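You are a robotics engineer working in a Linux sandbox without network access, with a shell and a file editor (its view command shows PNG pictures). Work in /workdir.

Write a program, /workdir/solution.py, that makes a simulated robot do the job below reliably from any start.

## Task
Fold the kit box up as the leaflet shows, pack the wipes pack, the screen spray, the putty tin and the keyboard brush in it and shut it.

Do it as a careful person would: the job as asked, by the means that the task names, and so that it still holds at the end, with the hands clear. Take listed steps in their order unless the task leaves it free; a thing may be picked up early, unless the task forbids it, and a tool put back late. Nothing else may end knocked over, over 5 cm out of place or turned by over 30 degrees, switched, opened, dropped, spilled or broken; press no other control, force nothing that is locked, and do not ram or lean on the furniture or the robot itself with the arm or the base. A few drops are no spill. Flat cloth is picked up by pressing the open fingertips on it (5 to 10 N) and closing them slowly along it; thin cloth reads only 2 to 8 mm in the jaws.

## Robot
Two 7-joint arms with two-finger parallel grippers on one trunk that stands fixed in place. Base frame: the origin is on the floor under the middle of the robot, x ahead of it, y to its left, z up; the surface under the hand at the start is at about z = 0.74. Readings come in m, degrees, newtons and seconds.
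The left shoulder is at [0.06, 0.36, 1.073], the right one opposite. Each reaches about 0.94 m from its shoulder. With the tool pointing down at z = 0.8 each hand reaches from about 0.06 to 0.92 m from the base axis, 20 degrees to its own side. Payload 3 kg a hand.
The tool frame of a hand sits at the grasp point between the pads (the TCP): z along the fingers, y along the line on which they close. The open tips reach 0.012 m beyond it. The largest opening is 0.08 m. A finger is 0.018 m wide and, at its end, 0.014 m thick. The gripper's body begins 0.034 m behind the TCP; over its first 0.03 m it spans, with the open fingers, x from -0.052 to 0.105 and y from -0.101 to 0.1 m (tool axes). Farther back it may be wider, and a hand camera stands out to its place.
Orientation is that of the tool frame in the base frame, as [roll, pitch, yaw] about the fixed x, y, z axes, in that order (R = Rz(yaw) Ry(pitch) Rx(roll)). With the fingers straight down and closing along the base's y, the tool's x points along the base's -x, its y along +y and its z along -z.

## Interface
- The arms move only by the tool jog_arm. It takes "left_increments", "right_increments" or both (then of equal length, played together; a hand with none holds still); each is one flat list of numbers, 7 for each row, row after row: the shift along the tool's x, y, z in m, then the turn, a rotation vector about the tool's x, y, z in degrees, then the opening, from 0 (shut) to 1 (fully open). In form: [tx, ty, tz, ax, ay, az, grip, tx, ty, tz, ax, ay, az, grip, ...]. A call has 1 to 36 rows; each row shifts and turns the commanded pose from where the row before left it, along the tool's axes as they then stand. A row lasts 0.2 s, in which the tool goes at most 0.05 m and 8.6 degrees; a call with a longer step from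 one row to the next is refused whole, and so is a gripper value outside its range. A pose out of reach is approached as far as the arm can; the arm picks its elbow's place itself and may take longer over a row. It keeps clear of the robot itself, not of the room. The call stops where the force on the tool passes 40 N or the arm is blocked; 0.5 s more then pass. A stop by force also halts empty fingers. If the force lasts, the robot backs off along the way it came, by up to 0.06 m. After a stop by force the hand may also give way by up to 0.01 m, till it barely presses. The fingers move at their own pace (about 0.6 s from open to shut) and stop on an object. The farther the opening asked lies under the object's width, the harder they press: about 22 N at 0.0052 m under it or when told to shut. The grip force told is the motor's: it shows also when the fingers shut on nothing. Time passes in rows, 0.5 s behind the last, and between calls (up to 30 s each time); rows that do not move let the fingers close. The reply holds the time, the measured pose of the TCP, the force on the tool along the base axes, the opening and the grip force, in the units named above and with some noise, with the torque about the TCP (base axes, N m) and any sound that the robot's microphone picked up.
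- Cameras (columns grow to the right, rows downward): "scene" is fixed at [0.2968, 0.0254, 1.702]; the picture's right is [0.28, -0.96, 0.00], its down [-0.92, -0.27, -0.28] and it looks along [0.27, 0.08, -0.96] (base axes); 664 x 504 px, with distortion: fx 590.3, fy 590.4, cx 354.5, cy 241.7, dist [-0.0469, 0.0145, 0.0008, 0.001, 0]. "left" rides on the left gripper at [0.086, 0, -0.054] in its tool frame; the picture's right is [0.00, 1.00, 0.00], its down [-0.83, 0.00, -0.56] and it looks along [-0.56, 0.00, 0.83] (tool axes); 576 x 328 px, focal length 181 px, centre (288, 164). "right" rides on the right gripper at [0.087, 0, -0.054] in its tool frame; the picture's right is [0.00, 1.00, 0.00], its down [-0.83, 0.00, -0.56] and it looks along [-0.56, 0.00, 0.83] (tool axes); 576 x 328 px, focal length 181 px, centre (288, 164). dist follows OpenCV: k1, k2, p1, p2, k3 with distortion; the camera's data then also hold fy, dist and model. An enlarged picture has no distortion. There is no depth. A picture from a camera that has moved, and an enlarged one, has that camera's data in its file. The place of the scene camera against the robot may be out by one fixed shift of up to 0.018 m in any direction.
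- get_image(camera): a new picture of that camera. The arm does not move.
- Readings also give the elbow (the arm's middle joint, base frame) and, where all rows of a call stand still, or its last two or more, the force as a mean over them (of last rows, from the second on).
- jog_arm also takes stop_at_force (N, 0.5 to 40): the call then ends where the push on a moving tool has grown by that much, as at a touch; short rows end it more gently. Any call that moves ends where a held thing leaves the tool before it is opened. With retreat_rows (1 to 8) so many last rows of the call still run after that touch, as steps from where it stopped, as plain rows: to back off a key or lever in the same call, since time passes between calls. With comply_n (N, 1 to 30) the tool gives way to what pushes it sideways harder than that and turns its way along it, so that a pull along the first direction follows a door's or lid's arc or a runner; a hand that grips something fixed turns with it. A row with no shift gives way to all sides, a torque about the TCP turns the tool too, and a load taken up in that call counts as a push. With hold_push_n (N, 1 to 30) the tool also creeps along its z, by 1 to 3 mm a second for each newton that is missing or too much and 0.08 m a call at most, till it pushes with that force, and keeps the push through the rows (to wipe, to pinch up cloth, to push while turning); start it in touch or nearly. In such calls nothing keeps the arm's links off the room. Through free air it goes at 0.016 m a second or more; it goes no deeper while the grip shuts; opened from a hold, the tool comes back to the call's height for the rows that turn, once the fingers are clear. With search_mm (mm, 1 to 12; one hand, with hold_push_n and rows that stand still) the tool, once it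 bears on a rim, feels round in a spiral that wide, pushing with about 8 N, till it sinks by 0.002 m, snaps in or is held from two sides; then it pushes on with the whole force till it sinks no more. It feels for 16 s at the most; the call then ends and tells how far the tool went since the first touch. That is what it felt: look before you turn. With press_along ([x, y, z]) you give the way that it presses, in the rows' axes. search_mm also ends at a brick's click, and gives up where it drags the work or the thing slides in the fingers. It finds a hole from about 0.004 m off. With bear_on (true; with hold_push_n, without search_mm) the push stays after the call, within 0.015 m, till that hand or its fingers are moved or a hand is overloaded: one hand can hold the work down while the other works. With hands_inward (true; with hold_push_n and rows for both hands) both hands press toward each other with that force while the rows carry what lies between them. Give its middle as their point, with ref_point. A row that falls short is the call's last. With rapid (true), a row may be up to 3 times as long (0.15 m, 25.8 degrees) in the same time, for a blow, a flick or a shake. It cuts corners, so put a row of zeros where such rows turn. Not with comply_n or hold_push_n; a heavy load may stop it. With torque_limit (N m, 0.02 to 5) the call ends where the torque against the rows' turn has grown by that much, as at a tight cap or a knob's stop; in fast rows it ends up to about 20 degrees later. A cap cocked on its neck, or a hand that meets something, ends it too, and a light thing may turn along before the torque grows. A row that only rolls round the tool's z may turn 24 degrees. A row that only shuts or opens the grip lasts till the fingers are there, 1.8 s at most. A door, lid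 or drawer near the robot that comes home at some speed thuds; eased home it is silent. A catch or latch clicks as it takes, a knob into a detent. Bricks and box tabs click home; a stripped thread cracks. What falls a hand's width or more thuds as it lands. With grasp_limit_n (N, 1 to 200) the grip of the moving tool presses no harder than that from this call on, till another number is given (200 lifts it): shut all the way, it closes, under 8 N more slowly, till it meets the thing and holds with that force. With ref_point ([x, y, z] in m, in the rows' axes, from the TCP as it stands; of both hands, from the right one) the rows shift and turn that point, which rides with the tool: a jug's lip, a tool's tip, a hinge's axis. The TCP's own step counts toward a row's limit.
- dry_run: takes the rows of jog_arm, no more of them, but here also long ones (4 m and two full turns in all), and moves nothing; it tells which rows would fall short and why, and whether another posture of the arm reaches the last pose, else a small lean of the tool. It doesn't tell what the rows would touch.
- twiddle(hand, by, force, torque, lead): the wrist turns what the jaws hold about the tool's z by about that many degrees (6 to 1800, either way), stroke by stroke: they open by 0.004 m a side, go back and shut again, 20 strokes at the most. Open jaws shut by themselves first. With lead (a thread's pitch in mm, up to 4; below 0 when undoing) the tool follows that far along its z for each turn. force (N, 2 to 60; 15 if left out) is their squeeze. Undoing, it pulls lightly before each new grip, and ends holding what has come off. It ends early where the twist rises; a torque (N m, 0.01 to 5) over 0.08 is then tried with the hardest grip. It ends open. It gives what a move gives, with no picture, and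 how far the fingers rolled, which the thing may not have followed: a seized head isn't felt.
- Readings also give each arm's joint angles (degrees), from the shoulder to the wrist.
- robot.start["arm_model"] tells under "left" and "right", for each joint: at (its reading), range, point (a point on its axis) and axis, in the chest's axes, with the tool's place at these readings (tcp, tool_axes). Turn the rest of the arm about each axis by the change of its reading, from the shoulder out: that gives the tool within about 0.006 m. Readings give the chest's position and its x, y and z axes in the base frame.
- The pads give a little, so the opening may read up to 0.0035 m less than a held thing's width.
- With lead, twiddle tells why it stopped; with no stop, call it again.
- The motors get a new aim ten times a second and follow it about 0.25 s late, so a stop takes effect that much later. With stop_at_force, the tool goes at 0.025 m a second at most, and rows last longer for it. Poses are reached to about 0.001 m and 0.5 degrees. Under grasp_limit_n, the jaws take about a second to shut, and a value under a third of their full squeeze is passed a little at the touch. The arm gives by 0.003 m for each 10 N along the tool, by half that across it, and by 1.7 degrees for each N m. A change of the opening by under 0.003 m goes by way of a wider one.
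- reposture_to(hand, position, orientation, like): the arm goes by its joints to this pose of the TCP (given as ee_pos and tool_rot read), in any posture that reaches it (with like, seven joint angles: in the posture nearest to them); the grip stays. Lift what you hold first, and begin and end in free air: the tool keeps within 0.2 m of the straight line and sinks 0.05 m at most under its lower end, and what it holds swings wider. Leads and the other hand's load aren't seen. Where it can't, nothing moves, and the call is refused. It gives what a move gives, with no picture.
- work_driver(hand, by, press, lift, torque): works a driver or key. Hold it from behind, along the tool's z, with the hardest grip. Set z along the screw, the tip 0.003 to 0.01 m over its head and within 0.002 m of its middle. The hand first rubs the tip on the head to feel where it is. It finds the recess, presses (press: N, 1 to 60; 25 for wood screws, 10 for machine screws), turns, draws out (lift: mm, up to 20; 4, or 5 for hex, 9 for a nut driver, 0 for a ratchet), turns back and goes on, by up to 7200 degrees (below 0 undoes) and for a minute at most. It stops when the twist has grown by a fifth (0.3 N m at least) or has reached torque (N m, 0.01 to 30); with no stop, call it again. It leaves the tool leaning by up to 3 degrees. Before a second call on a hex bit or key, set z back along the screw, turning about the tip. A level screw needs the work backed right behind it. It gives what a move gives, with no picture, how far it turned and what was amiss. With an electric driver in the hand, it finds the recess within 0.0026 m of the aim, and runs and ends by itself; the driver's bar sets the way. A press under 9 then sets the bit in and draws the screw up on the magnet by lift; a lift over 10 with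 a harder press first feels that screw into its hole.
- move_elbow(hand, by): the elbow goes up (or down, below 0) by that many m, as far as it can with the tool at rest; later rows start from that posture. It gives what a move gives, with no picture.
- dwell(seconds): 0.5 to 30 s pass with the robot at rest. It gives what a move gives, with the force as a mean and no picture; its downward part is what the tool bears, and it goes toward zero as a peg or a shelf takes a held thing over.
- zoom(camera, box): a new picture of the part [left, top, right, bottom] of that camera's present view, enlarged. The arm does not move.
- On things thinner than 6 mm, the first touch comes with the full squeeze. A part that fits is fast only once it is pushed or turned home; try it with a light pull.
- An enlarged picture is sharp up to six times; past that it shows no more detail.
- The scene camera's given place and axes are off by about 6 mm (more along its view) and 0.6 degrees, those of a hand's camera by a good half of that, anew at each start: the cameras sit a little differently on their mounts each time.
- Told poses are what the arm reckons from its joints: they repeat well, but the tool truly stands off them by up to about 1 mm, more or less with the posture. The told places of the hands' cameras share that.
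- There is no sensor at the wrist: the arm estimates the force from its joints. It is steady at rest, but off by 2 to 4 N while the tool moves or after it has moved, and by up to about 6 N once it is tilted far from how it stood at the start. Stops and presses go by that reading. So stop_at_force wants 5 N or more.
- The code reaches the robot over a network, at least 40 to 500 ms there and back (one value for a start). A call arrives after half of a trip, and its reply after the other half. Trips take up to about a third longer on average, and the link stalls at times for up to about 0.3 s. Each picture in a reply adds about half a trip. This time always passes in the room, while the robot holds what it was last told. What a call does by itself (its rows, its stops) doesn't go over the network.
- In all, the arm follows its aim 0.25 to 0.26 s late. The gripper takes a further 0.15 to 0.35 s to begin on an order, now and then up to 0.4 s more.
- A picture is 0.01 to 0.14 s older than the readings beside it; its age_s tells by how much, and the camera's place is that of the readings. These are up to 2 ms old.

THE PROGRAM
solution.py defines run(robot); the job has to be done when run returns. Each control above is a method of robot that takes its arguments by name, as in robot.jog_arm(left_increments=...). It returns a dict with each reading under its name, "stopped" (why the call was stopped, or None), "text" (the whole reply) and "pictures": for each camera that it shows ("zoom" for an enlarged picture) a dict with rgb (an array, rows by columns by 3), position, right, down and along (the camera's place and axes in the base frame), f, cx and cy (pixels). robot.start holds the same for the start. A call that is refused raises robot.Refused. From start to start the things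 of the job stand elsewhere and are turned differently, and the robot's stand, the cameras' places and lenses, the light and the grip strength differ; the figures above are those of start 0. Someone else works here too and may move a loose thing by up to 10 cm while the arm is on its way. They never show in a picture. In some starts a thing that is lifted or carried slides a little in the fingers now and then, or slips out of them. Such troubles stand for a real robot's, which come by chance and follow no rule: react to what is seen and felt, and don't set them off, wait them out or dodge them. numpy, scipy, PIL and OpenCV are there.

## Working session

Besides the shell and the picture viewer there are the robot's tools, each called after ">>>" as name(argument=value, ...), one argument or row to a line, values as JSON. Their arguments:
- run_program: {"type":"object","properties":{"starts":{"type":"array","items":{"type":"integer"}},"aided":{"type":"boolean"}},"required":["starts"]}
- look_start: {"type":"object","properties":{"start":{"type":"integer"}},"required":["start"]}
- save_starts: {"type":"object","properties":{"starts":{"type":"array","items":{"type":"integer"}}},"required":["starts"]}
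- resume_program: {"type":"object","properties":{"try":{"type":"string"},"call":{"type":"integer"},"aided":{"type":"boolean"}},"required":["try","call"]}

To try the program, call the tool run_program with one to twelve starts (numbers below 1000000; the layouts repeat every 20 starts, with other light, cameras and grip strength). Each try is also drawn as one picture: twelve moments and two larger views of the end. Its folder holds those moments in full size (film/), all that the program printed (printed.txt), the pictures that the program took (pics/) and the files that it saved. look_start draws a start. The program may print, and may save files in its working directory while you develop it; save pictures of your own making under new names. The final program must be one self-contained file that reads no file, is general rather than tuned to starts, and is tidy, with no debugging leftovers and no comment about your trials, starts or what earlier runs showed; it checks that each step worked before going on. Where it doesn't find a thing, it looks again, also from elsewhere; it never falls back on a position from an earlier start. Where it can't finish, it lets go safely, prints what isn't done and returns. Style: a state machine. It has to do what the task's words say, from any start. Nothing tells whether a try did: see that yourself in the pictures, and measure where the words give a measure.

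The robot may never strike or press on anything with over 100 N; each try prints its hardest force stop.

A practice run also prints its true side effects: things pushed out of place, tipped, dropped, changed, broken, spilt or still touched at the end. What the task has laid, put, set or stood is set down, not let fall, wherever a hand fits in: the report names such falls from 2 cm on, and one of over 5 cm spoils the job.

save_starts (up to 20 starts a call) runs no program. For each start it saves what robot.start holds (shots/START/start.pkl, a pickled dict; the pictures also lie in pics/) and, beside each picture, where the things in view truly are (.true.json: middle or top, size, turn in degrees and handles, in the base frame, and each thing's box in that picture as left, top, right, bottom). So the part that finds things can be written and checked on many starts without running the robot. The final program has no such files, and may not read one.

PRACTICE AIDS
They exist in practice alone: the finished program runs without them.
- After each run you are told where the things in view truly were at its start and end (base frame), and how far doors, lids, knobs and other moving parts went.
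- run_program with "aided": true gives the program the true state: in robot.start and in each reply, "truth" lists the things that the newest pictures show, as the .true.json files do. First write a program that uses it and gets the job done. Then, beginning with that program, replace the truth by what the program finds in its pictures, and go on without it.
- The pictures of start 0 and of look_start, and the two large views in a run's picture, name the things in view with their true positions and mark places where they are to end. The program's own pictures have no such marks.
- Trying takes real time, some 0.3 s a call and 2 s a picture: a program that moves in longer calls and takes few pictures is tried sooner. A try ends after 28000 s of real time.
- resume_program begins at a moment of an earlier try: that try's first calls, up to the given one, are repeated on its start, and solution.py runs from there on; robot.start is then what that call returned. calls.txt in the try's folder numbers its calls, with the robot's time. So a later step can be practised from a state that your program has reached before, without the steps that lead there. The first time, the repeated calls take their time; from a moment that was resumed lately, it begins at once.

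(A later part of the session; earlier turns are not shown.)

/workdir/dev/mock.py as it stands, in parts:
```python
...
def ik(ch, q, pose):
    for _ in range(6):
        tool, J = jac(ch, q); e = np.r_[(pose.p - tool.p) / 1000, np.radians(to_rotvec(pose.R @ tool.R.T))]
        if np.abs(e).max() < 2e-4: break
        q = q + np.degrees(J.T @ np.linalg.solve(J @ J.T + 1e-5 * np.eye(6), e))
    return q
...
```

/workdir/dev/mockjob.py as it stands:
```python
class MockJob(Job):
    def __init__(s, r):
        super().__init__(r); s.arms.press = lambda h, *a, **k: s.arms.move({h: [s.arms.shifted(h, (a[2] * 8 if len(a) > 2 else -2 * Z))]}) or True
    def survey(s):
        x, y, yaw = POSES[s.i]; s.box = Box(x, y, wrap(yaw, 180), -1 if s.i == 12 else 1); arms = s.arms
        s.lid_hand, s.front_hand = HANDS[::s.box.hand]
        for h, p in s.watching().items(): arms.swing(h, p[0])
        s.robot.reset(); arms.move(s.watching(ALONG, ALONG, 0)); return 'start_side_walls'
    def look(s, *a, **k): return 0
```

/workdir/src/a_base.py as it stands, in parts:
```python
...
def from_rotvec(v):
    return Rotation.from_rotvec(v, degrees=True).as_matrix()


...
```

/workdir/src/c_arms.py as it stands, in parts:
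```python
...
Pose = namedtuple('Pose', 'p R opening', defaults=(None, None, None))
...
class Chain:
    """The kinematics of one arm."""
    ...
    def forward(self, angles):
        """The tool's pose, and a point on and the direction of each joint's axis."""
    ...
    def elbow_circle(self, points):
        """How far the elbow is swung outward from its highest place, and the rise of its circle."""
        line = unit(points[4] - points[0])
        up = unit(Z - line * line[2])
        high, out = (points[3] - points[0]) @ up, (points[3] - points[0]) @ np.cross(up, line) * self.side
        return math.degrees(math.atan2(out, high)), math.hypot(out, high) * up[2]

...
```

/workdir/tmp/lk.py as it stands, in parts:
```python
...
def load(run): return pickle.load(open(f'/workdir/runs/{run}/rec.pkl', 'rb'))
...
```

View /workdir/runs/061_start1/film.png

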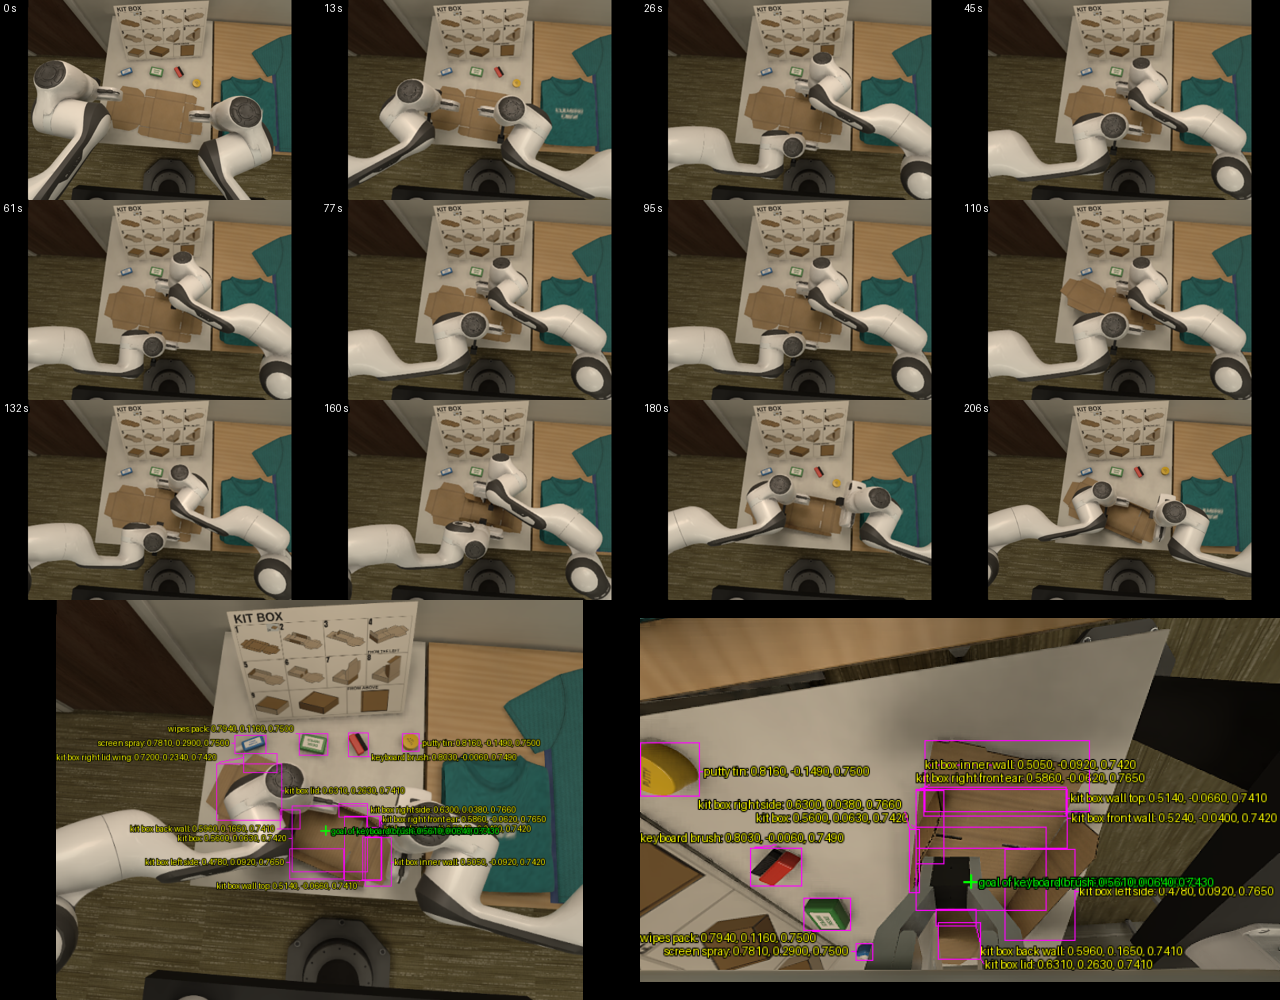

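```bash
cd /workdir && cat runs/061_start12/printed.txt | cut -c1-250; python3 tmp/cl.py 061_start12 0 125 | cut -c1-200 | tail -22; cat tmp/sw.py; python3 tmp/sw.py 061_start12 0 200 | tail -40 | cut -c1-170
```

```text
== survey #8 t=12 gap 69('bar', 'bar') fmax 2 sw[29, 28]
  look #14 sh0.85/229 err[0.1 1. ] 0.3 
  look #31 sh0.82/221 err[0.7 1.9] 0.1 fw=13/13 nw=1/1
  look #36 sh0.78/219 err[0.5 3.9] 0.4 fw=13/13 nw=1/1
  look #51 sh0.80/223 err[0.3 3.4] 0.6 fw=18/19 nw=13/13
== start_side_walls #51 t=78 gap 22('j6', 'cam') fmax 23 sw[-50, 56]
  look #56 sh0.77/213 err[0.3 2.2] 0.3 fw=18/19 nw=14/13
  look #63 sh0.37/121 err[79.4  5.1] -0.7 fw=80/36 nw=80/94 nfe=0/-35 nbe=0/-35
TROUBLE fold_side_walls the box is not where it was
 at #63 t=105 F[-119 -13 102][0 0 -0]w70 D[119 13 101][-1 1 -2]w70 fbe=1 fw=36 nbe=-35 nfe=-35 nw=94 box[-79.4  -5.1   1. ] tilt0
== fold_side_walls #63 t=105 gap 36('block', 'cam') fmax 36 sw[-48, 53]
34 mov0 F[-91.8 -24.2 71.7][-1 -0 -1]w80 D[139.4 24.5 66 ][-1 -0 1]w60
37 jog4 F[-91.5 -26.7 71.7][-1 -1 -1]w80 D[141.9 25.1 13.4][-1 -1 -0]w60 box=[-0 -4 1] fbe=1 fro=1 fs=13 ns=1 tilt=0
38 jog3 F[-91.6 -26.5 71.8][-1 -1 -0]w80 D[142.2 25 12.9][-1 1 3]w60
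39 jog1 F[-91.6 -26.5 71.8][-1 -1 -0]w80 D[142.2 25 12.9][-1 1 4]w60
40 jog4 F[-91.5 -24.6 18.3][0 1 0]w80 D[142.1 24.9 12.9][-1 -0 4]w60
41 jog4 F[-91.7 -24.4 15.9][-0 2 12]w80 D[142.1 24.9 13 ][-1 -0 3]w60 box=[-0 -4 2] fbe=1 fro=1 fs=13 tilt=0
42 jog3 F[-91.7 -24.4 15.8][-0 4 22]w80 D[142.1 24.9 13 ][-1 -1 3]w60
43 jog4 F[-91.7 -24.4 15.8][-1 3 22]w80 D[139 25.1 12.9][1 -1 2]w60
44 jog3 F[-91.7 -24.4 15.8][-0 3 22]w80 D[136 25.4 13 ][1 -1 3]w60
45 jog3 F[-91.7 -24.5 15.8][-1 4 22]w80 D[134.9 25.5 13.2][6 -1 2]w60 box=[-0 -4 1] fbe=1 fro=1 fs=14 tilt=0
46 jog19 F[-91.8 -24.5 15.9][-1 4 23]w80 D[63.3 24.8 152.3][2 0 -0]w60 bac=13 box=[-19 -4 53] fbe=1 fro=3 fs=33 ns=41 tilt=41
47 jog12 F[-91.7 -24.6 15.8][-0 3 22]w80 D[136.2 25 67.1][-1 -0 -0]w60 bac=2 box=[-1 -4 16] fbe=1 fro=2 fs=19 ns=10 tilt=10
48 jog7 F[-93.6 -24.5 27.1][1 0 0]w80 D[136.6 24.7 67.4][-1 -0 0]w60 box=[-1 -4 1] fbe=1 fro=1 fs=19 ns=13 tilt=0
49 jog2 F[-94 -24 72.2][-0 -0 -0]w80 D[136.6 25 67.2][-0 -0 0]w60
52 mov0 F[-92.7 -24 72.1][-0 -0 0]w80 D[137.4 25.8 67.3][-0 -0 0]w60 box=[-0 -3 1] fbe=1 fro=1 fs=19 ns=13 tilt=0
53 jog4 F[-140.9 -13.1 67.5][-0 1 -1]w70 D[141.4 12.8 65.6][-1 1 0]w70 box=[-0 -3 1] fbe=1 flw=1 fro=1 fs=19 ns=13 tilt=0
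54 mov0 F[-140.9 -13.1 67.5][-0 1 -0]w70 D[141.2 12.8 65.9][-2 1 0]w70
57 jog3 F[-143.5 -12.7 15.3][-1 1 1]w70 D[141.9 13.1 14.2][-1 -0 1]w70 box=[-0 -2 1] fbe=1 flw=1 fro=1 fs=19 ns=13 tilt=0
58 jog25 F[-70.8 -13.8 41.5][-35 1 7]w70 D[84.3 15.8 40.4][34 0 1]w70 bac=2 box=[-8 -3 17] fbe=1 fs=52 nbe=-12 nfe=-11 ns=144 tilt=11
59 dwe0 F[-62.2 -12.9 41.5][-4 -1 4]w70 D[66.5 13.3 37.2][8 -0 -0]w70 bac=2 box=[-27 -4 16] fbe=1 fro=1 fs=51 nbe=-67 nfe=-66 ns=159 tilt=10
60 jog8 F[-117.8 -12.4 43.2][2 -0 4]w70 D[117.2 12.6 40.4][-0 0 -1]w70 box=[-81 -4 1] fbe=1 fs=36 nbe=-35 nfe=-35 ns=145 tilt=0
61 jog2 F[-118.9 -12.5 101.7][0 0 -0]w70 D[119.4 13.3 100.9][-1 1 -2]w70 box=[-79 -5 1] fbe=1 fs=36 nbe=-35 nfe=-35 ns=94 tilt=0
exec(open('/workdir/tmp/lk.py').read().split("if __name__")[0])
R = load(sys.argv[1]); a, b = (int(sys.argv[2]), int(sys.argv[3])) if len(sys.argv) > 3 else (0, 9999)
ch = {h: Chain(h, R['start']) for h in HANDS}
for i, (n, kw, rep) in enumerate(R['calls']):
    if 'left_ee_pos' in rep and a <= i + 1 <= b:
        print(i + 1, n[:6], max(len(kw.get(h + '_increments', [])) for h in HANDS) // 7, *[(round(ch[h].elbow_circle(ch[h].forward(rep[h + '_joint angles'])[1])[0]), [round(q) for q in rep[h + '_joint angles']]) for h in HANDS])
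print(ch['left'].limits, ch['right'].limits)
17 jog_ar 3 (-49, [-68, -51, 117, 162, 101, 45, -63]) (65, [0, 78, 67, 76, -51, 73, 83])
18 jog_ar 1 (-49, [-68, -51, 117, 162, 101, 45, -63]) (65, [0, 78, 67, 76, -51, 73, 83])
19 jog_ar 4 (-49, [-68, -51, 117, 162, 101, 45, -63]) (64, [3, 81, 63, 74, -51, 69, 82])
20 jog_ar 4 (-49, [-68, -51, 117, 162, 101, 45, -63]) (64, [3, 82, 63, 73, -51, 69, 81])
21 jog_ar 3 (-49, [-68, -51, 117, 162, 101, 45, -63]) (63, [3, 82, 63, 73, -51, 69, 81])
22 jog_ar 2 (-49, [-68, -51, 117, 162, 101, 45, -63]) (63, [3, 81, 63, 73, -51, 69, 81])
23 jog_ar 4 (-50, [-68, -52, 117, 161, 100, 45, -63]) (63, [3, 81, 63, 73, -51, 69, 81])
24 jog_ar 3 (-50, [-68, -52, 117, 161, 100, 46, -63]) (63, [3, 81, 63, 73, -51, 69, 81])
25 jog_ar 2 (-50, [-69, -52, 117, 161, 99, 46, -63]) (63, [3, 82, 63, 73, -51, 69, 81])
26 jog_ar 19 (-50, [-52, -51, 80, 158, 64, 58, -45]) (63, [3, 81, 63, 73, -51, 69, 82])
27 jog_ar 12 (-46, [-55, -46, 100, 167, 86, 45, -55]) (63, [3, 81, 63, 73, -51, 69, 81])
28 jog_ar 7 (-46, [-55, -46, 100, 167, 86, 45, -55]) (64, [2, 81, 64, 73, -52, 70, 82])
29 jog_ar 2 (-46, [-55, -46, 100, 167, 86, 45, -55]) (63, [1, 77, 66, 76, -49, 72, 83])
32 move_e 0 (-50, [-54, -49, 100, 167, 87, 48, -55]) (63, [1, 77, 66, 76, -49, 72, 82])
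33 jog_ar 4 (-50, [-61, -50, 103, 161, 96, 45, -61]) (55, [3, 71, 59, 79, -62, 66, 90])
34 move_e 0 (-50, [-61, -50, 103, 161, 96, 45, -61]) (55, [3, 71, 59, 79, -62, 66, 90])
37 jog_ar 4 (-50, [-61, -50, 103, 161, 96, 45, -61]) (55, [5, 76, 57, 77, -66, 63, 90])
38 jog_ar 3 (-50, [-61, -50, 103, 161, 96, 45, -61]) (55, [5, 76, 57, 76, -66, 63, 90])
39 jog_ar 1 (-50, [-61, -50, 103, 161, 96, 45, -61]) (55, [5, 76, 57, 76, -66, 63, 90])
40 jog_ar 4 (-53, [-70, -56, 116, 157, 108, 45, -67]) (55, [5, 76, 57, 76, -66, 63, 90])
41 jog_ar 4 (-53, [-70, -56, 116, 157, 108, 45, -67]) (55, [5, 76, 57, 76, -66, 63, 90])
42 jog_ar 3 (-53, [-70, -56, 116, 157, 108, 45, -67]) (55, [5, 76, 57, 76, -66, 63, 90])
43 jog_ar 4 (-53, [-70, -56, 116, 157, 108, 45, -67]) (55, [5, 76, 57, 77, -66, 62, 90])
44 jog_ar 3 (-53, [-70, -56, 116, 157, 108, 45, -67]) (55, [5, 75, 57, 77, -66, 62, 90])
45 jog_ar 3 (-53, [-70, -56, 116, 157, 108, 45, -67]) (55, [5, 75, 56, 78, -66, 62, 91])
46 jog_ar 19 (-53, [-70, -56, 116, 157, 108, 45, -67]) (59, [-1, 66, 69, 87, -54, 72, 93])
47 jog_ar 12 (-53, [-70, -56, 116, 157, 108, 45, -67]) (56, [3, 72, 60, 78, -60, 67, 88])
48 jog_ar 7 (-52, [-68, -54, 114, 158, 106, 45, -66]) (56, [3, 72, 60, 78, -60, 67, 88])
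49 jog_ar 2 (-50, [-60, -50, 103, 162, 96, 44, -60]) (56, [3, 72, 60, 78, -60, 67, 88])
52 move_e 0 (-50, [-60, -50, 103, 162, 96, 44, -61]) (56, [3, 72, 60, 78, -60, 67, 88])
53 jog_ar 4 (-48, [-52, -48, 100, 167, 87, 46, -52]) (56, [5, 72, 60, 75, -63, 67, 89])
54 move_e 0 (-48, [-53, -48, 100, 166, 87, 47, -52]) (56, [5, 72, 60, 76, -63, 67, 89])
57 jog_ar 3 (-49, [-65, -51, 116, 162, 100, 45, -60]) (55, [8, 76, 56, 73, -64, 63, 89])
58 jog_ar 25 (-54, [-64, -56, 113, 158, 119, 43, -73]) (70, [4, 85, 68, 67, -45, 76, 79])
59 dwell 0 (-54, [-65, -56, 113, 157, 119, 42, -72]) (70, [4, 86, 68, 68, -45, 75, 79])
60 jog_ar 8 (-49, [-60, -50, 110, 163, 104, 42, -62]) (60, [5, 78, 61, 72, -55, 68, 84])
61 jog_ar 2 (-48, [-50, -48, 90, 165, 76, 49, -48]) (53, [5, 67, 60, 80, -60, 68, 91])
[[-164.  -99. -164.    6. -164.  -33. -209.]
 [ 164.   99.  164.  174.  164.  179.  119.]] [[-164.  -99. -164.    6. -164.  -33. -209.]
 [ 164.   99.  164.  174.  164.  179.  119.]]
```

View /workdir/runs/061_start12/film.png

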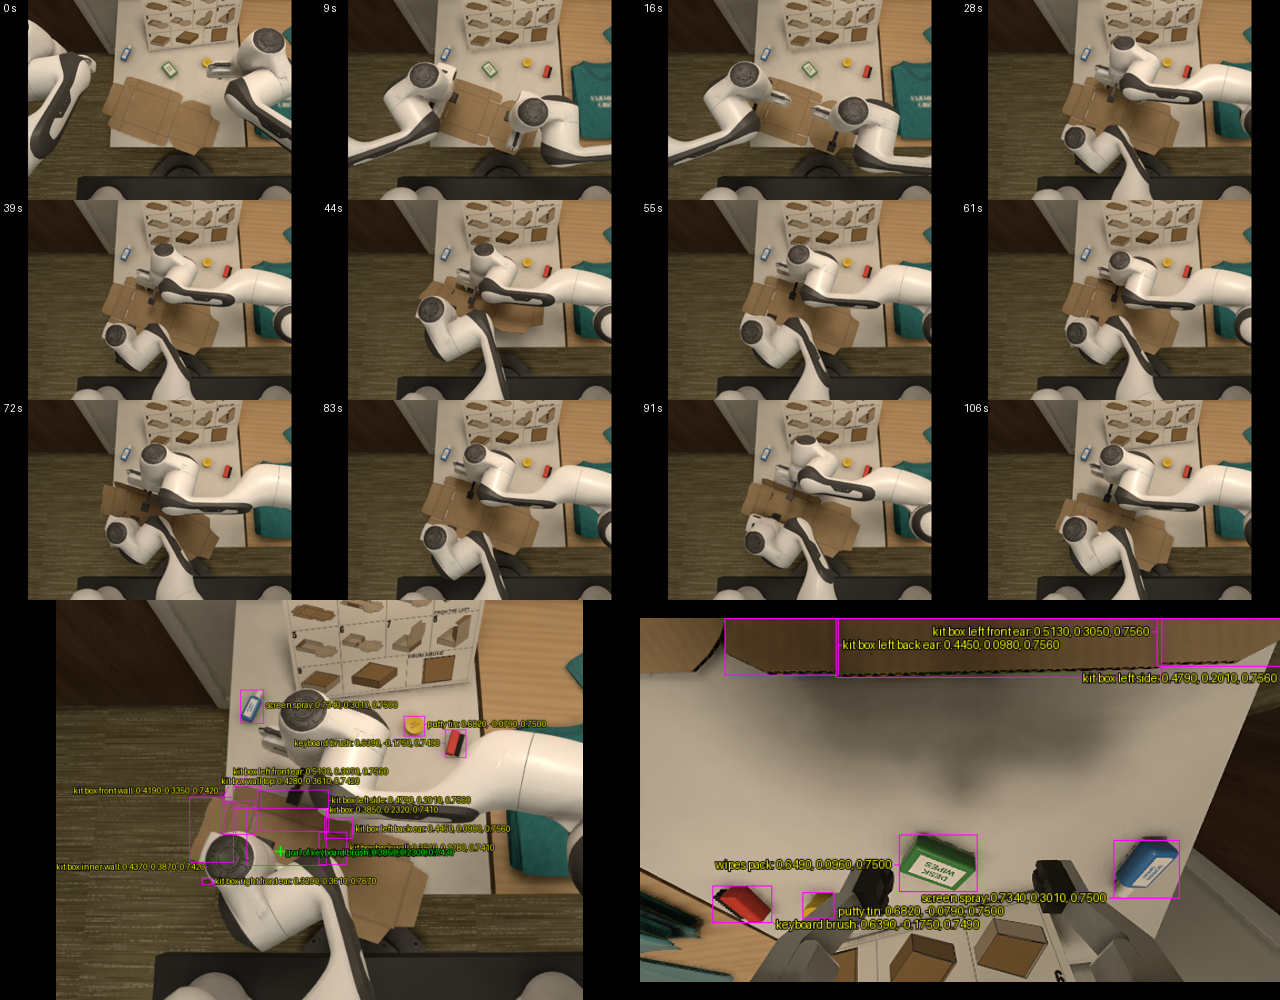

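```bash
cd /workdir && python3 tmp/sw.py 061_start12 0 17 | cut -c1-170; python3 tmp/cl.py 061_start12 0 17 | cut -c1-200; python3 tmp/sw.py 061_start1 0 14 | cut -c1-170; cat dev/x1.py; nproc
```

```text
2 repost 0 (0, [-8, -8, 0, 132, 0, 56, -8]) (47, [-40, 47, 89, 135, -57, 60, 15])
3 repost 0 (49, [-84, 49, 97, 145, -59, 60, -55]) (47, [-40, 47, 89, 135, -57, 60, 15])
6 jog_ar 12 (29, [-89, 29, 100, 147, -41, 47, 24]) (28, [-39, 28, 86, 137, -38, 48, 94])
9 move_e 0 (49, [-84, 48, 97, 144, -58, 61, 35]) (28, [-39, 28, 86, 137, -38, 48, 94])
10 move_e 0 (49, [-84, 48, 97, 144, -58, 60, 35]) (50, [-39, 49, 90, 135, -58, 62, 106])
11 jog_ar 10 (-3, [-72, -3, 99, 174, 27, 7, -18]) (65, [0, 78, 67, 76, -51, 73, 83])
12 move_e 0 (-48, [-55, -47, 100, 167, 87, 46, -55]) (65, [0, 78, 67, 76, -51, 73, 83])
15 jog_ar 4 (-49, [-67, -51, 116, 162, 100, 45, -63]) (65, [0, 78, 67, 76, -51, 73, 83])
16 jog_ar 3 (-49, [-68, -51, 117, 162, 101, 45, -63]) (65, [0, 78, 67, 76, -51, 73, 83])
17 jog_ar 3 (-49, [-68, -51, 117, 162, 101, 45, -63]) (65, [0, 78, 67, 76, -51, 73, 83])
[[-164.  -99. -164.    6. -164.  -33. -209.]
 [ 164.   99.  164.  174.  164.  179.  119.]] [[-164.  -99. -164.    6. -164.  -33. -209.]
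 [ 164.   99.  164.  174.  164.  179.  119.]]
2 rep0 F[11.2 -242.7 300.8][1 1 0]w80 D[2 216.8 191.7][-1 1 -1]w80 box=[1 -2 1] tilt=0
3 rep0 F[4.3 -63.2 191.7][1 -0 -1]w80 D[1.5 216.8 191.7][-1 -0 1]w80
6 jog12 F[4.2 -63.6 192.3][-1 -1 0]w80 D[2.3 217 191.9][1 -2 -0]w80
9 mov0 F[4 -63.6 192.2][-0 -0 1]w80 D[1.8 216.5 192.1][1 -2 -0]w80
10 mov0 F[4.1 -63.5 192.2][-0 0 0]w80 D[1.7 216.6 192 ][-0 0 -1]w80
11 jog10 F[-138.8 -23.5 67.4][0 -0 -0]w60 D[95.2 24.7 71.9][-0 -1 -1]w80
12 mov0 F[-139.3 -24.2 67.6][0 1 -0]w60 D[94.8 24.8 71.8][1 -1 -1]w80
15 jog4 F[-143.3 -24.3 15 ][-0 0 1]w60 D[93.7 25.7 71.9][1 0 -1]w80 box=[-0 -1 1] tilt=0
16 jog3 F[-143.6 -24.2 12.9][0 0 2]w60 D[93.7 25.7 71.9][1 0 -1]w80
17 jog3 F[-143.6 -24.1 12.4][-0 1 6]w60 D[93.6 25.7 71.9][2 1 -1]w80
2 repost 0 (47, [-66, 47, 83, 126, -56, 62, -47]) (0, [18, 0, 7, 127, 0, 53, 25])
3 repost 0 (47, [-66, 47, 83, 126, -56, 62, -47]) (47, [-32, 48, 75, 114, -54, 64, -16])
6 jog_ar 12 (30, [-61, 30, 75, 128, -39, 51, 33]) (31, [-25, 35, 64, 116, -39, 54, 66])
9 move_e 0 (48, [-66, 48, 83, 126, -56, 62, 43]) (31, [-25, 35, 64, 116, -39, 54, 66])
10 move_e 0 (48, [-66, 48, 83, 126, -56, 62, 43]) (49, [-32, 51, 76, 114, -56, 65, 75])
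11 jog_ar 9 (48, [-39, 52, 69, 138, -74, 50, 79]) (59, [-6, 76, 62, 67, -48, 82, 55])
14 jog_ar 4 (49, [-34, 56, 61, 135, -82, 47, 83]) (59, [-6, 76, 62, 67, -48, 82, 55])
[[-164.  -99. -164.    6. -164.  -33. -209.]
 [ 164.   99.  164.  174.  164.  179.  119.]] [[-164.  -99. -164.    6. -164.  -33. -209.]
 [ 164.   99.  164.  174.  164.  179.  119.]]

class X1(DevJob):
    def start_side_walls(s):
        arms = s.arms; pinning, lifting = s.side_hands()[1], s.side_hands()[-1]
        pin, pin_R = vec(98, 24 * s.stagger(pinning), CARD), lean(X, 20) @ ALONG; y = 24 * s.stagger(lifting)
        s.approach(lambda: {pinning: [s.at(pin + 70 * Z, pin_R, 80, inner_toe(-1))], lifting: [s.at((-136, y, 70), ALONG, 60, inner_toe(-1))]})
        s.hold(pinning, pin, pin_R, 24, using=inner_toe(-1))
        def tilt():
            T = s.true_state(); return f"{T['pose'][2] if 'pose' in T else '?'}/{T.get('near wall', 0):.0f}"
        for lam in (0, 15, 30):
            R = lean(-X, lam) @ ALONG
            floor = s.feel_table(lifting, lambda z: s.at((-137, y, z), R, None, inner_toe(-1)))
            for dz, N in ((-0.8, 8), (0.6, 8), (-0.8, 5), (-0.8, 12)):
                arms.move({lifting: [s.at((-135, y, floor + dz), R, None, inner_toe(-1))]}, step=10, rest=1)
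                arms.press(lifting, N, 14, s.box.axes @ X, give=0.45)
                crease = vec(SIDE_X, y, floor + dz); spoke = s.box.local(arms.aim[lifting].p) + R @ inner_toe(-1) - crease
                o = f'lam{lam} fl{floor:.1f} dz{dz} N{N} toe{s.box.local(arms.pose(lifting).p) + R @ inner_toe(-1)} F{arms.force(lifting) @ s.box.axes}'
                f = lambda a: s.at(crease + rot(Y, a) @ spoke, R, None, inner_toe(-1))
                for a in (2, 6, 12, 12):
                    arms.move({lifting: [f(a)]}, step=8, rest=2); o += f' |{a}: {tilt()} {(arms.force(lifting) @ s.box.axes)[::2].round()}'
                print(o)
                arms.move({lifting: [f(3), s.at((-142, y, 10), R, None, inner_toe(-1))]}, step=15)
        return 'done'
2
```

```bash
cd /workdir && cat > tmp/t10.py <<'E'
import sys; sys.argv=['x']
src=open('/workdir/dev/mock.py').read().split("if __name__")[0]; exec(src)
R=pickle.load(open('/workdir/runs/061_start12/rec.pkl','rb'))
ch=Chain('left',R['start'])
q=np.array(R['calls'][9][2]['left_joint angles']); p=ch.forward(q)[0]
rows=np.array(R['calls'][10][1]['left_increments']).reshape(-1,7)
for r in rows:
    p=Pose(p.p+p.R@r[:3]*1000,p.R@from_rotvec(r[3:6])); q=ik(ch,q,p); print(p.p,q,ch.elbow_circle(ch.forward(q)[1]))
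print(R['calls'][10][2]['text'][:600])
E
python3 tmp/t10.py
```

```text
[460.1 267.3 907.5] [-86.   47.8  94.5 148.6 -61.4  57.3  36.7] (48.074960863279394, np.float64(305.3944823757332))
[440.3 274.  882.5] [-87.2  47.3  91.6 152.3 -65.4  53.9  38.6] (47.339224516973665, np.float64(311.77810915487225))
[420.5 280.6 857.6] [-87.7  46.4  87.8 155.5 -70.   50.4  40.7] (46.37294189475128, np.float64(315.6988340887132))
[400.7 287.3 832.6] [-87.2  45.3  82.9 158.1 -75.5  46.9  43.4] (45.22426402329651, np.float64(316.5664782570204))
[380.9 294.  807.7] [-85.7  44.4  76.9 160.1 -81.9  43.6  46.7] (44.07890671803225, np.float64(313.8527086657271))
[371.1 289.  807.7] [-86.1  44.   77.6 161.5 -82.6  43.2  48.2] (43.88008880260962, np.float64(314.63334031240663))
[361.2 284.  807.7] [-86.4  43.6  78.2 162.9 -83.2  42.9  49.7] (43.69992516534345, np.float64(315.26925191032575))
[351.4 279.  807.8] [-86.7  43.3  78.8 164.2 -83.8  42.6  51.2] (43.540463055884146, np.float64(315.7613162210364))
[341.6 274.  807.8] [-86.9  43.   79.4 165.5 -84.5  42.4  52.8] (43.40332366840458, np.float64(316.1080062801821))
[331.7 268.9 807.8] [-87.1  42.7  80.  166.8 -85.1  42.1  54.4] (43.29006880509848, np.float64(316.30831613958156))
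t: 21.9
left_ee_pos: [0.332, 0.2681, 0.8074]
left_tool_rot: [179.8, -0.4, 161.3]
left_ft_force: [0.1, 0.2, -0.2]
left_wrist_torque: [0.04, 0.09, -0.05]
left_width: 0.0601
left_grasp_force: 0.0
left_joint angles: [-71.9, -3.3, 99.2, 173.6, 26.6, 7.0, -17.8]
left_elbow: [0.1281, 0.305, 1.3878]
right_ee_pos: [0.5384, 0.1477, 0.8119]
right_tool_rot: [-179.9, -20.2, 161.2]
right_ft_force: [0.0, 0.6, -1.3]
right_wrist_torque: [-0.02, 0.0, -0.07]
right_width: 0.0799
right_grasp_force: 0.1
right_joint angles: [0.4, 77.8, 67.1, 76.4, -50.7, 72.6, 83.4]
right_elbow: [0.3748, -0.2819, 1.108]
left joints 
```

```bash
cd /workdir && for r in 059_start6 059_start10 059_start12 058_start12; do echo $r; python3 tmp/sw.py $r 9 18 | cut -c1-170 | head -8;  python3 tmp/cl.py $r 9 13 | cut -c1-110; done
```

```text
059_start6
9 move_e 0 (47, [-105, 47, 101, 149, -58, 59, 20]) (30, [-9, 32, 68, 122, -38, 52, 102])
10 move_e 0 (47, [-105, 47, 101, 149, -57, 59, 20]) (48, [-16, 48, 79, 120, -55, 63, 111])
11 jog_ar 10 (27, [-124, 31, 119, 174, -53, 35, 28]) (61, [-14, 68, 70, 96, -48, 69, 87])
[[-164.  -99. -164.    6. -164.  -33. -209.]
 [ 164.   99.  164.  174.  164.  179.  119.]] [[-164.  -99. -164.    6. -164.  -33. -209.]
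 [ 164.   99.  164.  174.  164.  179.  119.]]
9 mov0 F[-44 -65.4 192 ][-2 1 -0]w80 D[-42.8 215.3 192 ][2 1 0]w80 box=[1 -0 1] tilt=0
10 mov0 F[-43.6 -65.8 191.8][-2 -0 -0]w80 D[-42.4 215.1 192.2][2 0 0]w80
11 jog10 F[93.1 -39.1 121.4][-2 1 1]w80 D[-144.8 105.5 129 ][-0 -0 1]w60
059_start10
9 move_e 0 (51, [-75, 54, 110, 162, -59, 62, 97]) (33, [-83, 36, 113, 157, -45, 48, 56])
10 move_e 0 (51, [-75, 54, 111, 162, -59, 62, 97]) (47, [-76, 48, 106, 156, -57, 59, 64])
11 jog_ar 10 (60, [-22, 67, 69, 110, -50, 66, 81]) (10, [-57, 10, 96, 170, -42, 15, 68])
12 move_e 0 (60, [-22, 67, 69, 110, -50, 66, 81]) (10, [-57, 10, 96, 170, -42, 14, 68])
15 jog_ar 5 (60, [-22, 67, 69, 110, -50, 66, 81]) (6, [-41, 6, 82, 171, -34, 10, 62])
[[-164.  -99. -164.    6. -164.  -33. -209.]
 [ 164.   99.  164.  174.  164.  179.  119.]] [[-164.  -99. -164.    6. -164.  -33. -209.]
 [ 164.   99.  164.  174.  164.  179.  119.]]
9 mov0 F[-41.1 -65.9 192.2][1 -0 -1]w80 D[-43.4 213.9 192 ][-1 0 1]w80 box=[2 -0 1] tilt=0
10 mov0 F[-41 -66.1 192.3][1 0 -1]w80 D[-43.4 213.9 192 ][-1 -0 0]w80
11 jog10 F[-145.3 -23.7 82.7][-1 -2 -0]w60 D[93 25.1 86.1][1 -0 1]w80
12 mov0 F[-145.1 -23.6 82.6][-1 -1 -1]w60 D[93 24.4 85.9][0 0 2]w80
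059_start12
9 move_e 0 (51, [-90, 51, 101, 150, -60, 62, 36]) (27, [-39, 26, 89, 140, -38, 47, 96])
10 move_e 0 (51, [-90, 51, 101, 150, -60, 62, 36]) (49, [-38, 48, 91, 137, -58, 61, 110])
11 jog_ar 10 (9, [-106, 10, 110, 174, -44, 13, 30]) (64, [0, 76, 67, 77, -49, 73, 83])
12 move_e 0 (9, [-106, 10, 110, 174, -44, 13, 30]) (64, [0, 76, 67, 77, -49, 73, 83])
15 jog_ar 5 (7, [-102, 8, 108, 174, -41, 11, 28]) (64, [0, 76, 67, 77, -49, 73, 83])
[[-164.  -99. -164.    6. -164.  -33. -209.]
 [ 164.   99.  164.  174.  164.  179.  119.]] [[-164.  -99. -164.    6. -164.  -33. -209.]
 [ 164.   99.  164.  174.  164.  179.  119.]]
9 mov0 F[-26 -64.2 192.1][-0 -0 1]w80 D[-29.4 216.4 191.5][0 -2 -0]w80 box=[1 -2 1] tilt=0
10 mov0 F[-25.7 -64 192.1][-0 0 -0]w80 D[-29.2 216.4 191.6][-0 0 -1]w80
11 jog10 F[-145.2 -23.9 81.8][0 -0 -0]w60 D[94.2 24 87.5][-0 -0 1]w80
12 mov0 F[-145.2 -23.9 81.9][1 -0 -0]w60 D[94.2 24 87.5][0 -0 0]w80
058_start12
9 jog_ar 10 (10, [-106, 10, 110, 174, -44, 14, 29]) (50, [6, 68, 55, 77, -36, 68, 77])
10 move_e 0 (10, [-106, 10, 110, 174, -45, 14, 29]) (50, [6, 68, 55, 77, -36, 68, 77])
13 jog_ar 5 (8, [-103, 8, 107, 174, -42, 12, 27]) (50, [6, 68, 55, 77, -36, 68, 77])
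[[-164.  -99. -164.    6. -164.  -33. -209.]
 [ 164.   99.  164.  174.  164.  179.  119.]] [[-164.  -99. -164.    6. -164.  -33. -209.]
 [ 164.   99.  164.  174.  164.  179.  119.]]
9 jog10 F[-144.5 -27.6 82.5][-0 -0 0]w60 D[97.8 24 83.4][1 2 -0]w80 box=[1 -2 1] tilt=0
10 mov0 F[-144.6 -27.5 82.5][-0 -1 -0]w60 D[97.6 23.5 83.5][2 2 -1]w80
13 jog5 F[-145.6 -26.7 78.3][-0 -0 0]w60 D[96.9 24.2 83.5][2 1 -0]w80 box=[0 -1 1] tilt=0
```

```bash
cd /workdir && cat dev/e16.py; echo ----; cat dev/e17.py; echo ---; cat dev/e18.py; grep -n "def \|^[A-Z]* =" dev/lib0.py | cut -c1-170
```

```text
def run(robot):
    b = resumed(robot)
    b.zoom_at(b.P(0, -60, 20), 0.1); b.box()
    T0 = Rz(90) @ DOWN
    b.go(right=[at(b, (0, -81, 100), DOWN, w=0), at(b, (0, -81, 56), DOWN)], settle=1); b.log('above')
    for F in (8, 8, 8):
        press(b, 'right', F); b.log('pressed')
    print(b.last['text'])
    b.go(right=shift(b, 'right', (0, 0, 40)), settle=1); b.log('off')
    b.go(right=[at(b, (0, -200, 150), DOWN)], left=[at(b, (0, 60, 150), Rz(90) @ DOWN), at(b, (0, 0, 60), Rz(90) @ DOWN)], settle=1)
    robot.get_image(camera='left')
    b.take(robot.zoom(camera='left', box=[168, 0, 408, 137]))
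----

NEAR = DOWN; FAR = Rz(180) @ DOWN; TOE = (-8.6, 0, 12)
HAND = {-1: 'right', 1: 'left'}; ORI = {-1: NEAR, 1: FAR}
def toe(b, sg, x, y, z, lean=0, w=None): return at(b, (sg * x, y, z), Ry(sg * lean) @ ORI[sg], TOE, w)
def tip(b, sg, x, y, z, w=None): return at(b, (sg * x, y, z), ORI[sg], w=w)
def run(robot):
    b = Bot(robot); b.scene = robot.start['pictures']['scene']; b.box()
    b.zoom_at(b.P(0, 100, 0), 0.16)
    Y = 50
    b.go(left=[at(b, (150, 120, 150), Rz(-90 * k) @ DOWN, w=40) for k in (0, 1, 2)], right=[tip(b, -1, 130, 0, 150, 80)], turn=20, rapid=True); joints(b)
    b.go(left=[toe(b, 1, 134, Y, 4)], right=[tip(b, -1, 95, 150, 5)], settle=2)
    press(b, 'left', 4); z0 = b.B(b.pose('left')[0])[2] - 12 + 0.2
    b.go(left=toe(b, 1, 132, Y, z0), step=0.002, settle=1)
    press(b, 'right', 26); b.box(); b.log('pinned'); joints(b)
    def arc(a, pre=7): return toe(b, 1, -78.8 + (207 - pre) * cs(a)[0], Y, z0 + (207 - pre) * cs(a)[1], min(a, 30) / 3)
    b.go(left=arc(0, 6), step=0.002, settle=1); b.log('a0')
    b.go(left=[arc(a) for a in (3, 6, 10, 15, 20)], step=0.02, settle=1); b.log('a20')
    b.go(left=[arc(a) for a in (25, 30, 35, 40, 45, 50, 55)], step=0.02, settle=1); b.log('a55')
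    b.take(robot.dwell(seconds=2))
    b.go(left=[arc(a, 4) for a in (45, 35, 25)] + [arc(15, -10)], step=0.02, settle=1); b.log('a15')
    b.go(right=[shift(b, 'right', (0, 0, 9)), shift(b, 'right', (-2, 0, 25))], step=0.004, settle=1); b.log('off'); b.box()
    th = 20
    ex, ez = 157.6 + 49.5 * cs(th)[0], 49.5 * cs(th)[1]; L = math.hypot(ex, ez); a0 = math.degrees(math.atan2(ez, ex))
    b.go(left=[tip(b, 1, 95, 150, 60, 80), tip(b, 1, 95, 150, 5)], right=[toe(b, -1, 140, Y, 50, w=40), toe(b, -1, 134, Y, 4)], settle=2)
    press(b, 'left', 26); b.box(); b.log('pinned')
    def arc2(a, pre=5): return toe(b, -1, -78.8 + (L - pre) * cs(a + a0)[0], Y, 4 - ez + (L - pre) * cs(a + a0)[1])
    b.go(right=arc2(0), step=0.002, settle=1); b.log('push')
    b.go(right=[arc2(a) for a in (3, 6, 10, 15, 20)], step=0.02, settle=1); b.log('a20')
    b.go(right=[arc2(a, 8) for a in (25, 30, 35, 40, 45, 50)], step=0.02, settle=1); b.log('a50'); joints(b)
    b.take(robot.dwell(seconds=2))
    b.go(right=[arc2(a, 4) for a in (45, 35, 25)] + [arc2(15, -12)], step=0.02, settle=1); b.log('a15')
    b.go(left=[shift(b, 'left', (0, 0, 9)), shift(b, 'left', (2, 0, 25))], step=0.004, settle=1); b.log('off')
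---

def toe(b, sg, x, y, z, lean=0, w=None): return at(b, (sg * x, y, z), Ry(sg * lean) @ LEN(-1), (sg * 8.6, 0, 12), w)
def over(b, h, R, sg, hx, L, y, th, pre):
    c, s = cs(th)
    if th <= 100:
        ex, ez = hx + L * c + 1.5 * s, 1.5 + L * s - 1.5 * c
        z = max(4, ez - 10); x = ex + (ez - z) * 0.325
    else:
        r = L - 8; x, z = hx + r * c + 1.5 * s, 1.5 + r * s - 1.5 * c
    return at(b, (sg * (x + 14.3 - pre), y, z), R, w=0)
def run(robot):
    b = Bot(robot); b.scene = robot.start['pictures']['scene']; b.box()
    b.zoom_at(b.P(0, 120, 0), 0.15)
    Y = 10; XP = 100
    b.go(left=[at(b, (-XP, 150, 120), LEN(-1), w=80), at(b, (-XP, 150, 5), LEN(-1))], right=[toe(b, 1, 134, Y, 120, 0, 40), toe(b, 1, 134, Y, 4)], settle=2)
    press(b, 'right', 4); z0 = b.B(b.pose('right')[0])[2] - 12 + 0.2
    b.go(right=toe(b, 1, 132, Y, z0), step=0.002, settle=1)
    press(b, 'left', 28); b.box(); b.log('pinned'); joints(b)
    def arc(a, pre=7): return toe(b, 1, -78.8 + (207 - pre) * cs(a)[0], Y, z0 + (207 - pre) * cs(a)[1], min(a, 30) / 3)
    b.go(right=[arc(0, 2), toe(b, 1, 128.2 - 5, Y, z0 - 1.5)], step=0.002, settle=1); b.log('a0')
    b.go(right=[arc(3, 6), arc(6)], step=0.02, settle=1); b.log('a6')
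    b.go(right=[arc(a) for a in (10, 15, 20)], step=0.02, settle=1); b.log('a20')
    if b.now['kit box']['tilt'] < 8: return
    b.go(right=[arc(a) for a in (25, 30, 35, 40, 45, 50, 56)], step=0.02, settle=1); b.log('a56')
    b.take(robot.dwell(seconds=2))
    b.go(right=[arc(a, 4) for a in (45, 35, 25)] + [arc(15, -10)], step=0.02, settle=1); b.log('a15')
    b.go(left=[shift(b, 'left', (0, 0, 9)), shift(b, 'left', (-2, 0, 30))], step=0.004, settle=1); b.log('off'); b.box()
    th = 25
    ex, ez = 157.6 + 49.5 * cs(th)[0], 49.5 * cs(th)[1]; L = math.hypot(ex, ez); a0 = math.degrees(math.atan2(ez, ex))
    b.go(left=[at(b, (-XP, 200, 80), LEN(-1)), at(b, (0, 220, 80), TRV(1)), at(b, (XP, 150, 60), LEN(1)), at(b, (XP, 150, 5), LEN(1))], right=[toe(b, 1, 120, -30, 80), toe(b, -1, 100, -30, 80), toe(b, -1, 140, Y, 50, w=40), toe(b, -1, 134, Y, 4)], settle=2)
    press(b, 'left', 28); b.box(); b.log('pinned'); joints(b)
    def arc2(a, pre=5): return toe(b, -1, -78.8 + (L - pre) * cs(a + a0)[0], Y, 8 - ez + (L - pre) * cs(a + a0)[1])
    b.go(right=arc2(0), step=0.002, settle=1); b.log('push')
    b.go(right=[arc2(a) for a in (3, 6, 10, 15, 20)], step=0.02, settle=1); b.log('a20')
    b.go(right=[arc2(a, 8) for a in (25, 30, 35, 40, 45, 52)], step=0.02, settle=1); b.log('a52'); joints(b)
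    b.take(robot.dwell(seconds=2))
    b.go(right=[arc2(a, 4) for a in (45, 35, 25)] + [arc2(15, -12)], step=0.02, settle=1); b.log('a15')
    b.go(left=[shift(b, 'left', (0, 0, 9)), shift(b, 'left', (2, 0, 30))], step=0.004, settle=1); b.log('off'); b.box()
    b.go(left=[at(b, (XP, 200, 80), LEN(1)), at(b, (0, 215, 80), TRV(1)), at(b, (0, 215, 5), TRV(1))], right=[at(b, (-150, 30, 90), LEN(-1), w=0), at(b, (-150, 70, 80), TRV(-1))], settle=2)
    press(b, 'left', 30); b.box(); b.log('held'); joints(b)
    for sg in (-1, 1):
        f = lambda th, pre: over(b, 'right', TRV(-1), sg, 78.8, 49.5, 68, th, pre)
        b.go(right=[at(b, (sg * 150, 68, 70), TRV(-1)), f(25, -6)], settle=1)
        b.go(right=[f(25, 0), f(35, 3), f(45, 5), f(60, 7), f(75, 7), f(90, 7)], step=0.006, settle=1); b.log('90')
        b.go(right=[f(110, 7), f(125, 6), f(135, 5)], step=0.006, settle=1); b.log('135')
        b.take(robot.dwell(seconds=2))
        b.go(right=[f(120, 2), f(100, 0), f(80, -3), f(70, -8), at(b, (sg * 125, 68, 70), TRV(-1))], step=0.012, settle=1); b.log('rel')
5:HANDS = ('left', 'right')
7:def unit(v):
9:def rot(axis, deg):
11:def frame(z, x=None, y=None):
20:    def __init__(s, robot):
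27:    def take(s, r):
33:    def pose(s, h):
35:    def force(s, h): return np.array(s.last[h + '_ft_force'])
36:    def sync(s, h): s.cmd[h] = s.pose(h)
37:    def go(s, left=None, right=None, step=0.04, turn=8.0, settle=0, **kw):
80:    def zoom_at(s, P, half, cam='scene'):
87:    def box(s):
93:    def P(s, x, y, z): return s.ob + s.Rb @ np.array([x, y, z]) / 1000
94:    def B(s, p): return s.Rb.T @ (np.asarray(p) - s.ob) * 1000
95:    def F(s, z, x=None, y=None): return s.Rb @ frame(z, x, y)
96:    def log(s, tag=''):
105:def cs(a): return math.cos(math.radians(a)), math.sin(math.radians(a))
106:DOWN = frame([0, 0, -1], x=[-1, 0, 0])
107:def Rx(a): return rot([1, 0, 0], a)
108:def Ry(a): return rot([0, 1, 0], a)
109:def Rz(a): return rot([0, 0, 1], a)
110:def at(b, pt, R, tp=(0, 0, 12), w=None):
113:def press(b, h, F, d=(0, 0, -1), n=4):
122:def shift(b, h, v): return (b.cmd[h][0] + b.Rb @ np.asarray(v, float) / 1000, None)
123:def joints(b): print('   J', b.last['left_joint angles'], b.last['right_joint angles'])
124:def resumed(robot, start=1):
128:TOE = (-8.6, 0, 12)
129:def LEN(sg): return frame([0, 0, -1], x=[sg, 0, 0])
130:def TRV(sg): return frame([0, 0, -1], x=[0, sg, 0])
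134:MODEL = pickle.load(open('/workdir/shots/0/start.pkl', 'rb'))['arm_model']
135:def chain_fk(h, q):
143:def posture(b, h, pose, sw=42):
147:    def res(q):
153:def swivels(b): print('   swivel', [round(chain_fk(h, b.last[h + '_joint angles'])[2]) for h in HANDS], b.last['left_joint angles'], b.last['right_joint angles'])
155:def edge(hx, L, th, lam, pre, zmin=5.5):
165:def pt(C, B, s, off=1.5):
167:def clog(b, tag):
```

```bash
cd /workdir && cat dev/e13.py; echo ----; cat dev/e14.py; echo ---; cat dev/e15.py; sed -n 155,175p dev/lib0.py; grep -l "astride\|w=9\|pinch" runs/0[0-3]*/printed.txt
```

```text
def run(robot):
    b = resumed(robot)
    b.zoom_at(b.P(0, -80, 20), 0.10); b.box()
    TR = Rx(15) @ Rz(90) @ DOWN; XL = 42
    b.go(left=[at(b, (-130, 30, 130), DOWN, w=80), at(b, (XL, 100, 100), DOWN), at(b, (XL, 100, 6), DOWN)], right=[at(b, (130, -50, 130), Rz(180) @ DOWN, w=0), at(b, (120, -170, 100), TR)], settle=1)
    press(b, 'left', 20); b.box()
    for sg, name in ((1, 'right'), (-1, 'left')):
        def ear(ph, extra=0, z=25):
            c, s = cs(ph); off = 17 * abs(c) + 8.6 * abs(s) + 1.5 + extra
            return at(b, (sg * (78.8 + 30 * cs(77)[0] - 36 * s + off * c), -80.7 - 36 * c - off * s, z), TR)
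        b.go(right=[ear(-10, 12, 90), ear(-10, 12)], settle=0)
        b.go(right=[ear(p) for p in (0, 20, 40, 60, 80, 100, 115)], step=0.015, settle=1); b.log('e115')
        b.go(right=[ear(p) for p in (100, 80, 60, 40)] + [ear(35, 10, 90)], step=0.02); b.log('rel')
    T0 = Rz(90) @ DOWN; TOE = (-8.6, 0, 12)
    def toe(y, z, beta=0): return at(b, (0, y, z), Rx(beta) @ T0, TOE, 0)
    b.go(right=[toe(-195, 100), toe(-193, 4)], settle=2)
    press(b, 'right', 4); z0 = b.B(b.pose('right')[0])[2] - 12 + 0.2
    b.go(right=toe(-191, z0), step=0.002, settle=2)
    def arc(a, r=102 - 6): return toe(-84 - r * cs(a)[0], z0 + r * cs(a)[1], min(a, 30) / 3)
    b.go(right=arc(0), step=0.002, settle=1)
    b.go(right=[arc(a) for a in (4, 8, 14, 20, 30, 40, 50)], step=0.012, settle=1); b.log('a50')
    b.go(right=[arc(a) for a in (40, 30, 25)] + [arc(22, 112)], step=0.012, settle=1); b.log('rel')
    W = 30; XR = -40
    def B(y, z, w=W): return at(b, (XR, y, z), DOWN, (0, w / 2 + 14.3, 12), w)
    def chain(a, T, d):
        return np.array([-84 - 49.2 * cs(a)[0] - d * cs(T)[0] - 1.5 * cs(T)[1], 1.5 + 49.2 * cs(a)[1] + d * cs(T)[1] - 1.5 * cs(T)[0]])
    def face(a, T, beta=-18, drop=14):
        e = chain(a, T, 55) + drop * np.array([cs(beta)[1], -cs(beta)[0]])
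        return B(e[0] + 2.5, e[1])
    b.go(right=[B(-205, 45), B(-198, 18)], settle=1)
    b.go(right=[face(*p) for p in ((14, 21), (20, 35), (24, 50), (26, 65), (26, 80), (26, 95), (26, 108))], step=0.01, settle=1); b.log('T108')
    def on(a, T): e = chain(a, T, 41); return B(e[0] + 2 * cs(T)[1], e[1] + 1.5 * cs(T)[0])
    b.go(right=[on(45, 118), on(60, 130), on(72, 146), on(80, 162)], step=0.01, settle=1); b.log('80,162')
    b.go(right=[on(86, 172), on(92, 180)], step=0.005, settle=1); b.log('92,180')
    def straddle(yA, z, w): return at(b, (XR, yA + w / 2, z), DOWN, w=w)
    b.go(right=[straddle(-87, 46, 30)], step=0.003, settle=1); b.log('z46')
    b.go(right=[straddle(-83, 38, 30)], step=0.003, settle=1); b.log('z38')
    b.go(right=[straddle(-83, 25, 28), straddle(-83, 14, 24)], step=0.005, settle=1); b.log('z14')
    b.go(right=[straddle(-84, 14, w) for w in (18, 12)] + [(None, None, 0)], step=0.005, settle=3); b.log('shut')
    b.go(right=[(None, None, 0.3)], settle=3); b.log('opened'); b.go(right=shift(b, 'right', (0, 0, 100)), settle=1); b.log('off')
    robot.get_image(camera='right')
----
def run(robot):
    b = resumed(robot)
    def st(yA, z, w, R=DOWN): return at(b, (-40, yA + w / 2, z), R, w=w)
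    b.go(right=[st(-87, 6, 29), st(-87, 11, 29)], step=0.003, settle=2); b.log('up')
    b.go(right=[st(-86, 11, 22), st(-86, 11, 20)[:2] + (0,)], step=0.003, settle=3); b.log('shut'); print(b.last['right_grasp_force'])
    b.take(robot.dwell(seconds=6)); b.log('6s')
    for i in range(3):
        w = b.last['right_width'] * 1000
        b.go(right=[(None, None, (w + 3.5) / 80)] * 2 + [(None, None, 0)], settle=2); b.log('again')
    robot.get_image(camera='left')
    b.take(robot.zoom(camera='left', box=[208, 150, 368, 241]))
---

def run(robot):
    b = resumed(robot); b.grip['right'] = 0
    b.log('start')
    b.go(right=[(None, None, 0.3)], settle=3); b.log('opened')
    b.go(right=shift(b, 'right', (0, 0, 100)), settle=1); b.log('off')
    b.take(robot.dwell(seconds=10)); b.log('10s')
    b.go(right=at(b, (0, -200, 150), DOWN), left=at(b, (-150, 300, 200), DOWN), settle=1)
    b.zoom_at(b.P(0, 0, 20), 0.15); b.log('z')
    b.zoom_at(b.P(0, 150, 20), 0.22); b.log('z')
    for n, t in b.now.items(): print(t)
def edge(hx, L, th, lam, pre, zmin=5.5):
    """toe (outward, height) for a panel at angle th"""
    c, s = cs(th)
    if th < 90 - lam:
        ex, ez = hx + L * c + 1.5 * s, 1.5 + L * s - 1.5 * c
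        z = max(zmin, ez - 8); x = ex - (ez - z) * math.tan(math.radians(lam))
        return x - pre, z
    r = L - 8
    return hx + r * c + (1.5 - pre) * s, 1.5 + r * s - (1.5 - pre) * c

def pt(C, B, s, off=1.5):
    return (84 + 49 * cs(C)[0] + s * cs(C + B)[0] + off * cs(C + B)[1], 1.5 + 49 * cs(C)[1] + s * cs(C + B)[1] - off * cs(C + B)[0])
def clog(b, tag):
    if 'kit box lid' in b.now:
        t = b.now['kit box lid']; c = b.B(t['centre']); B = t['now']
        print('  C=%.0f' % (math.degrees(math.atan2(c[2] - 1.5, c[1] - 84) - math.atan2(79 * cs(B)[1], 49 + 79 * cs(B)[0]))), end=' ')
    b.log(tag)
runs/024_start1/printed.txt
runs/025_start1/printed.txt
runs/026_start1/printed.txt
runs/027_start1/printed.txt
runs/029_start1/printed.txt
runs/030_start1/printed.txt
runs/031_start1/printed.txt
runs/036_start1/printed.txt
runs/037_start1/printed.txt
runs/038_start1/printed.txt
```

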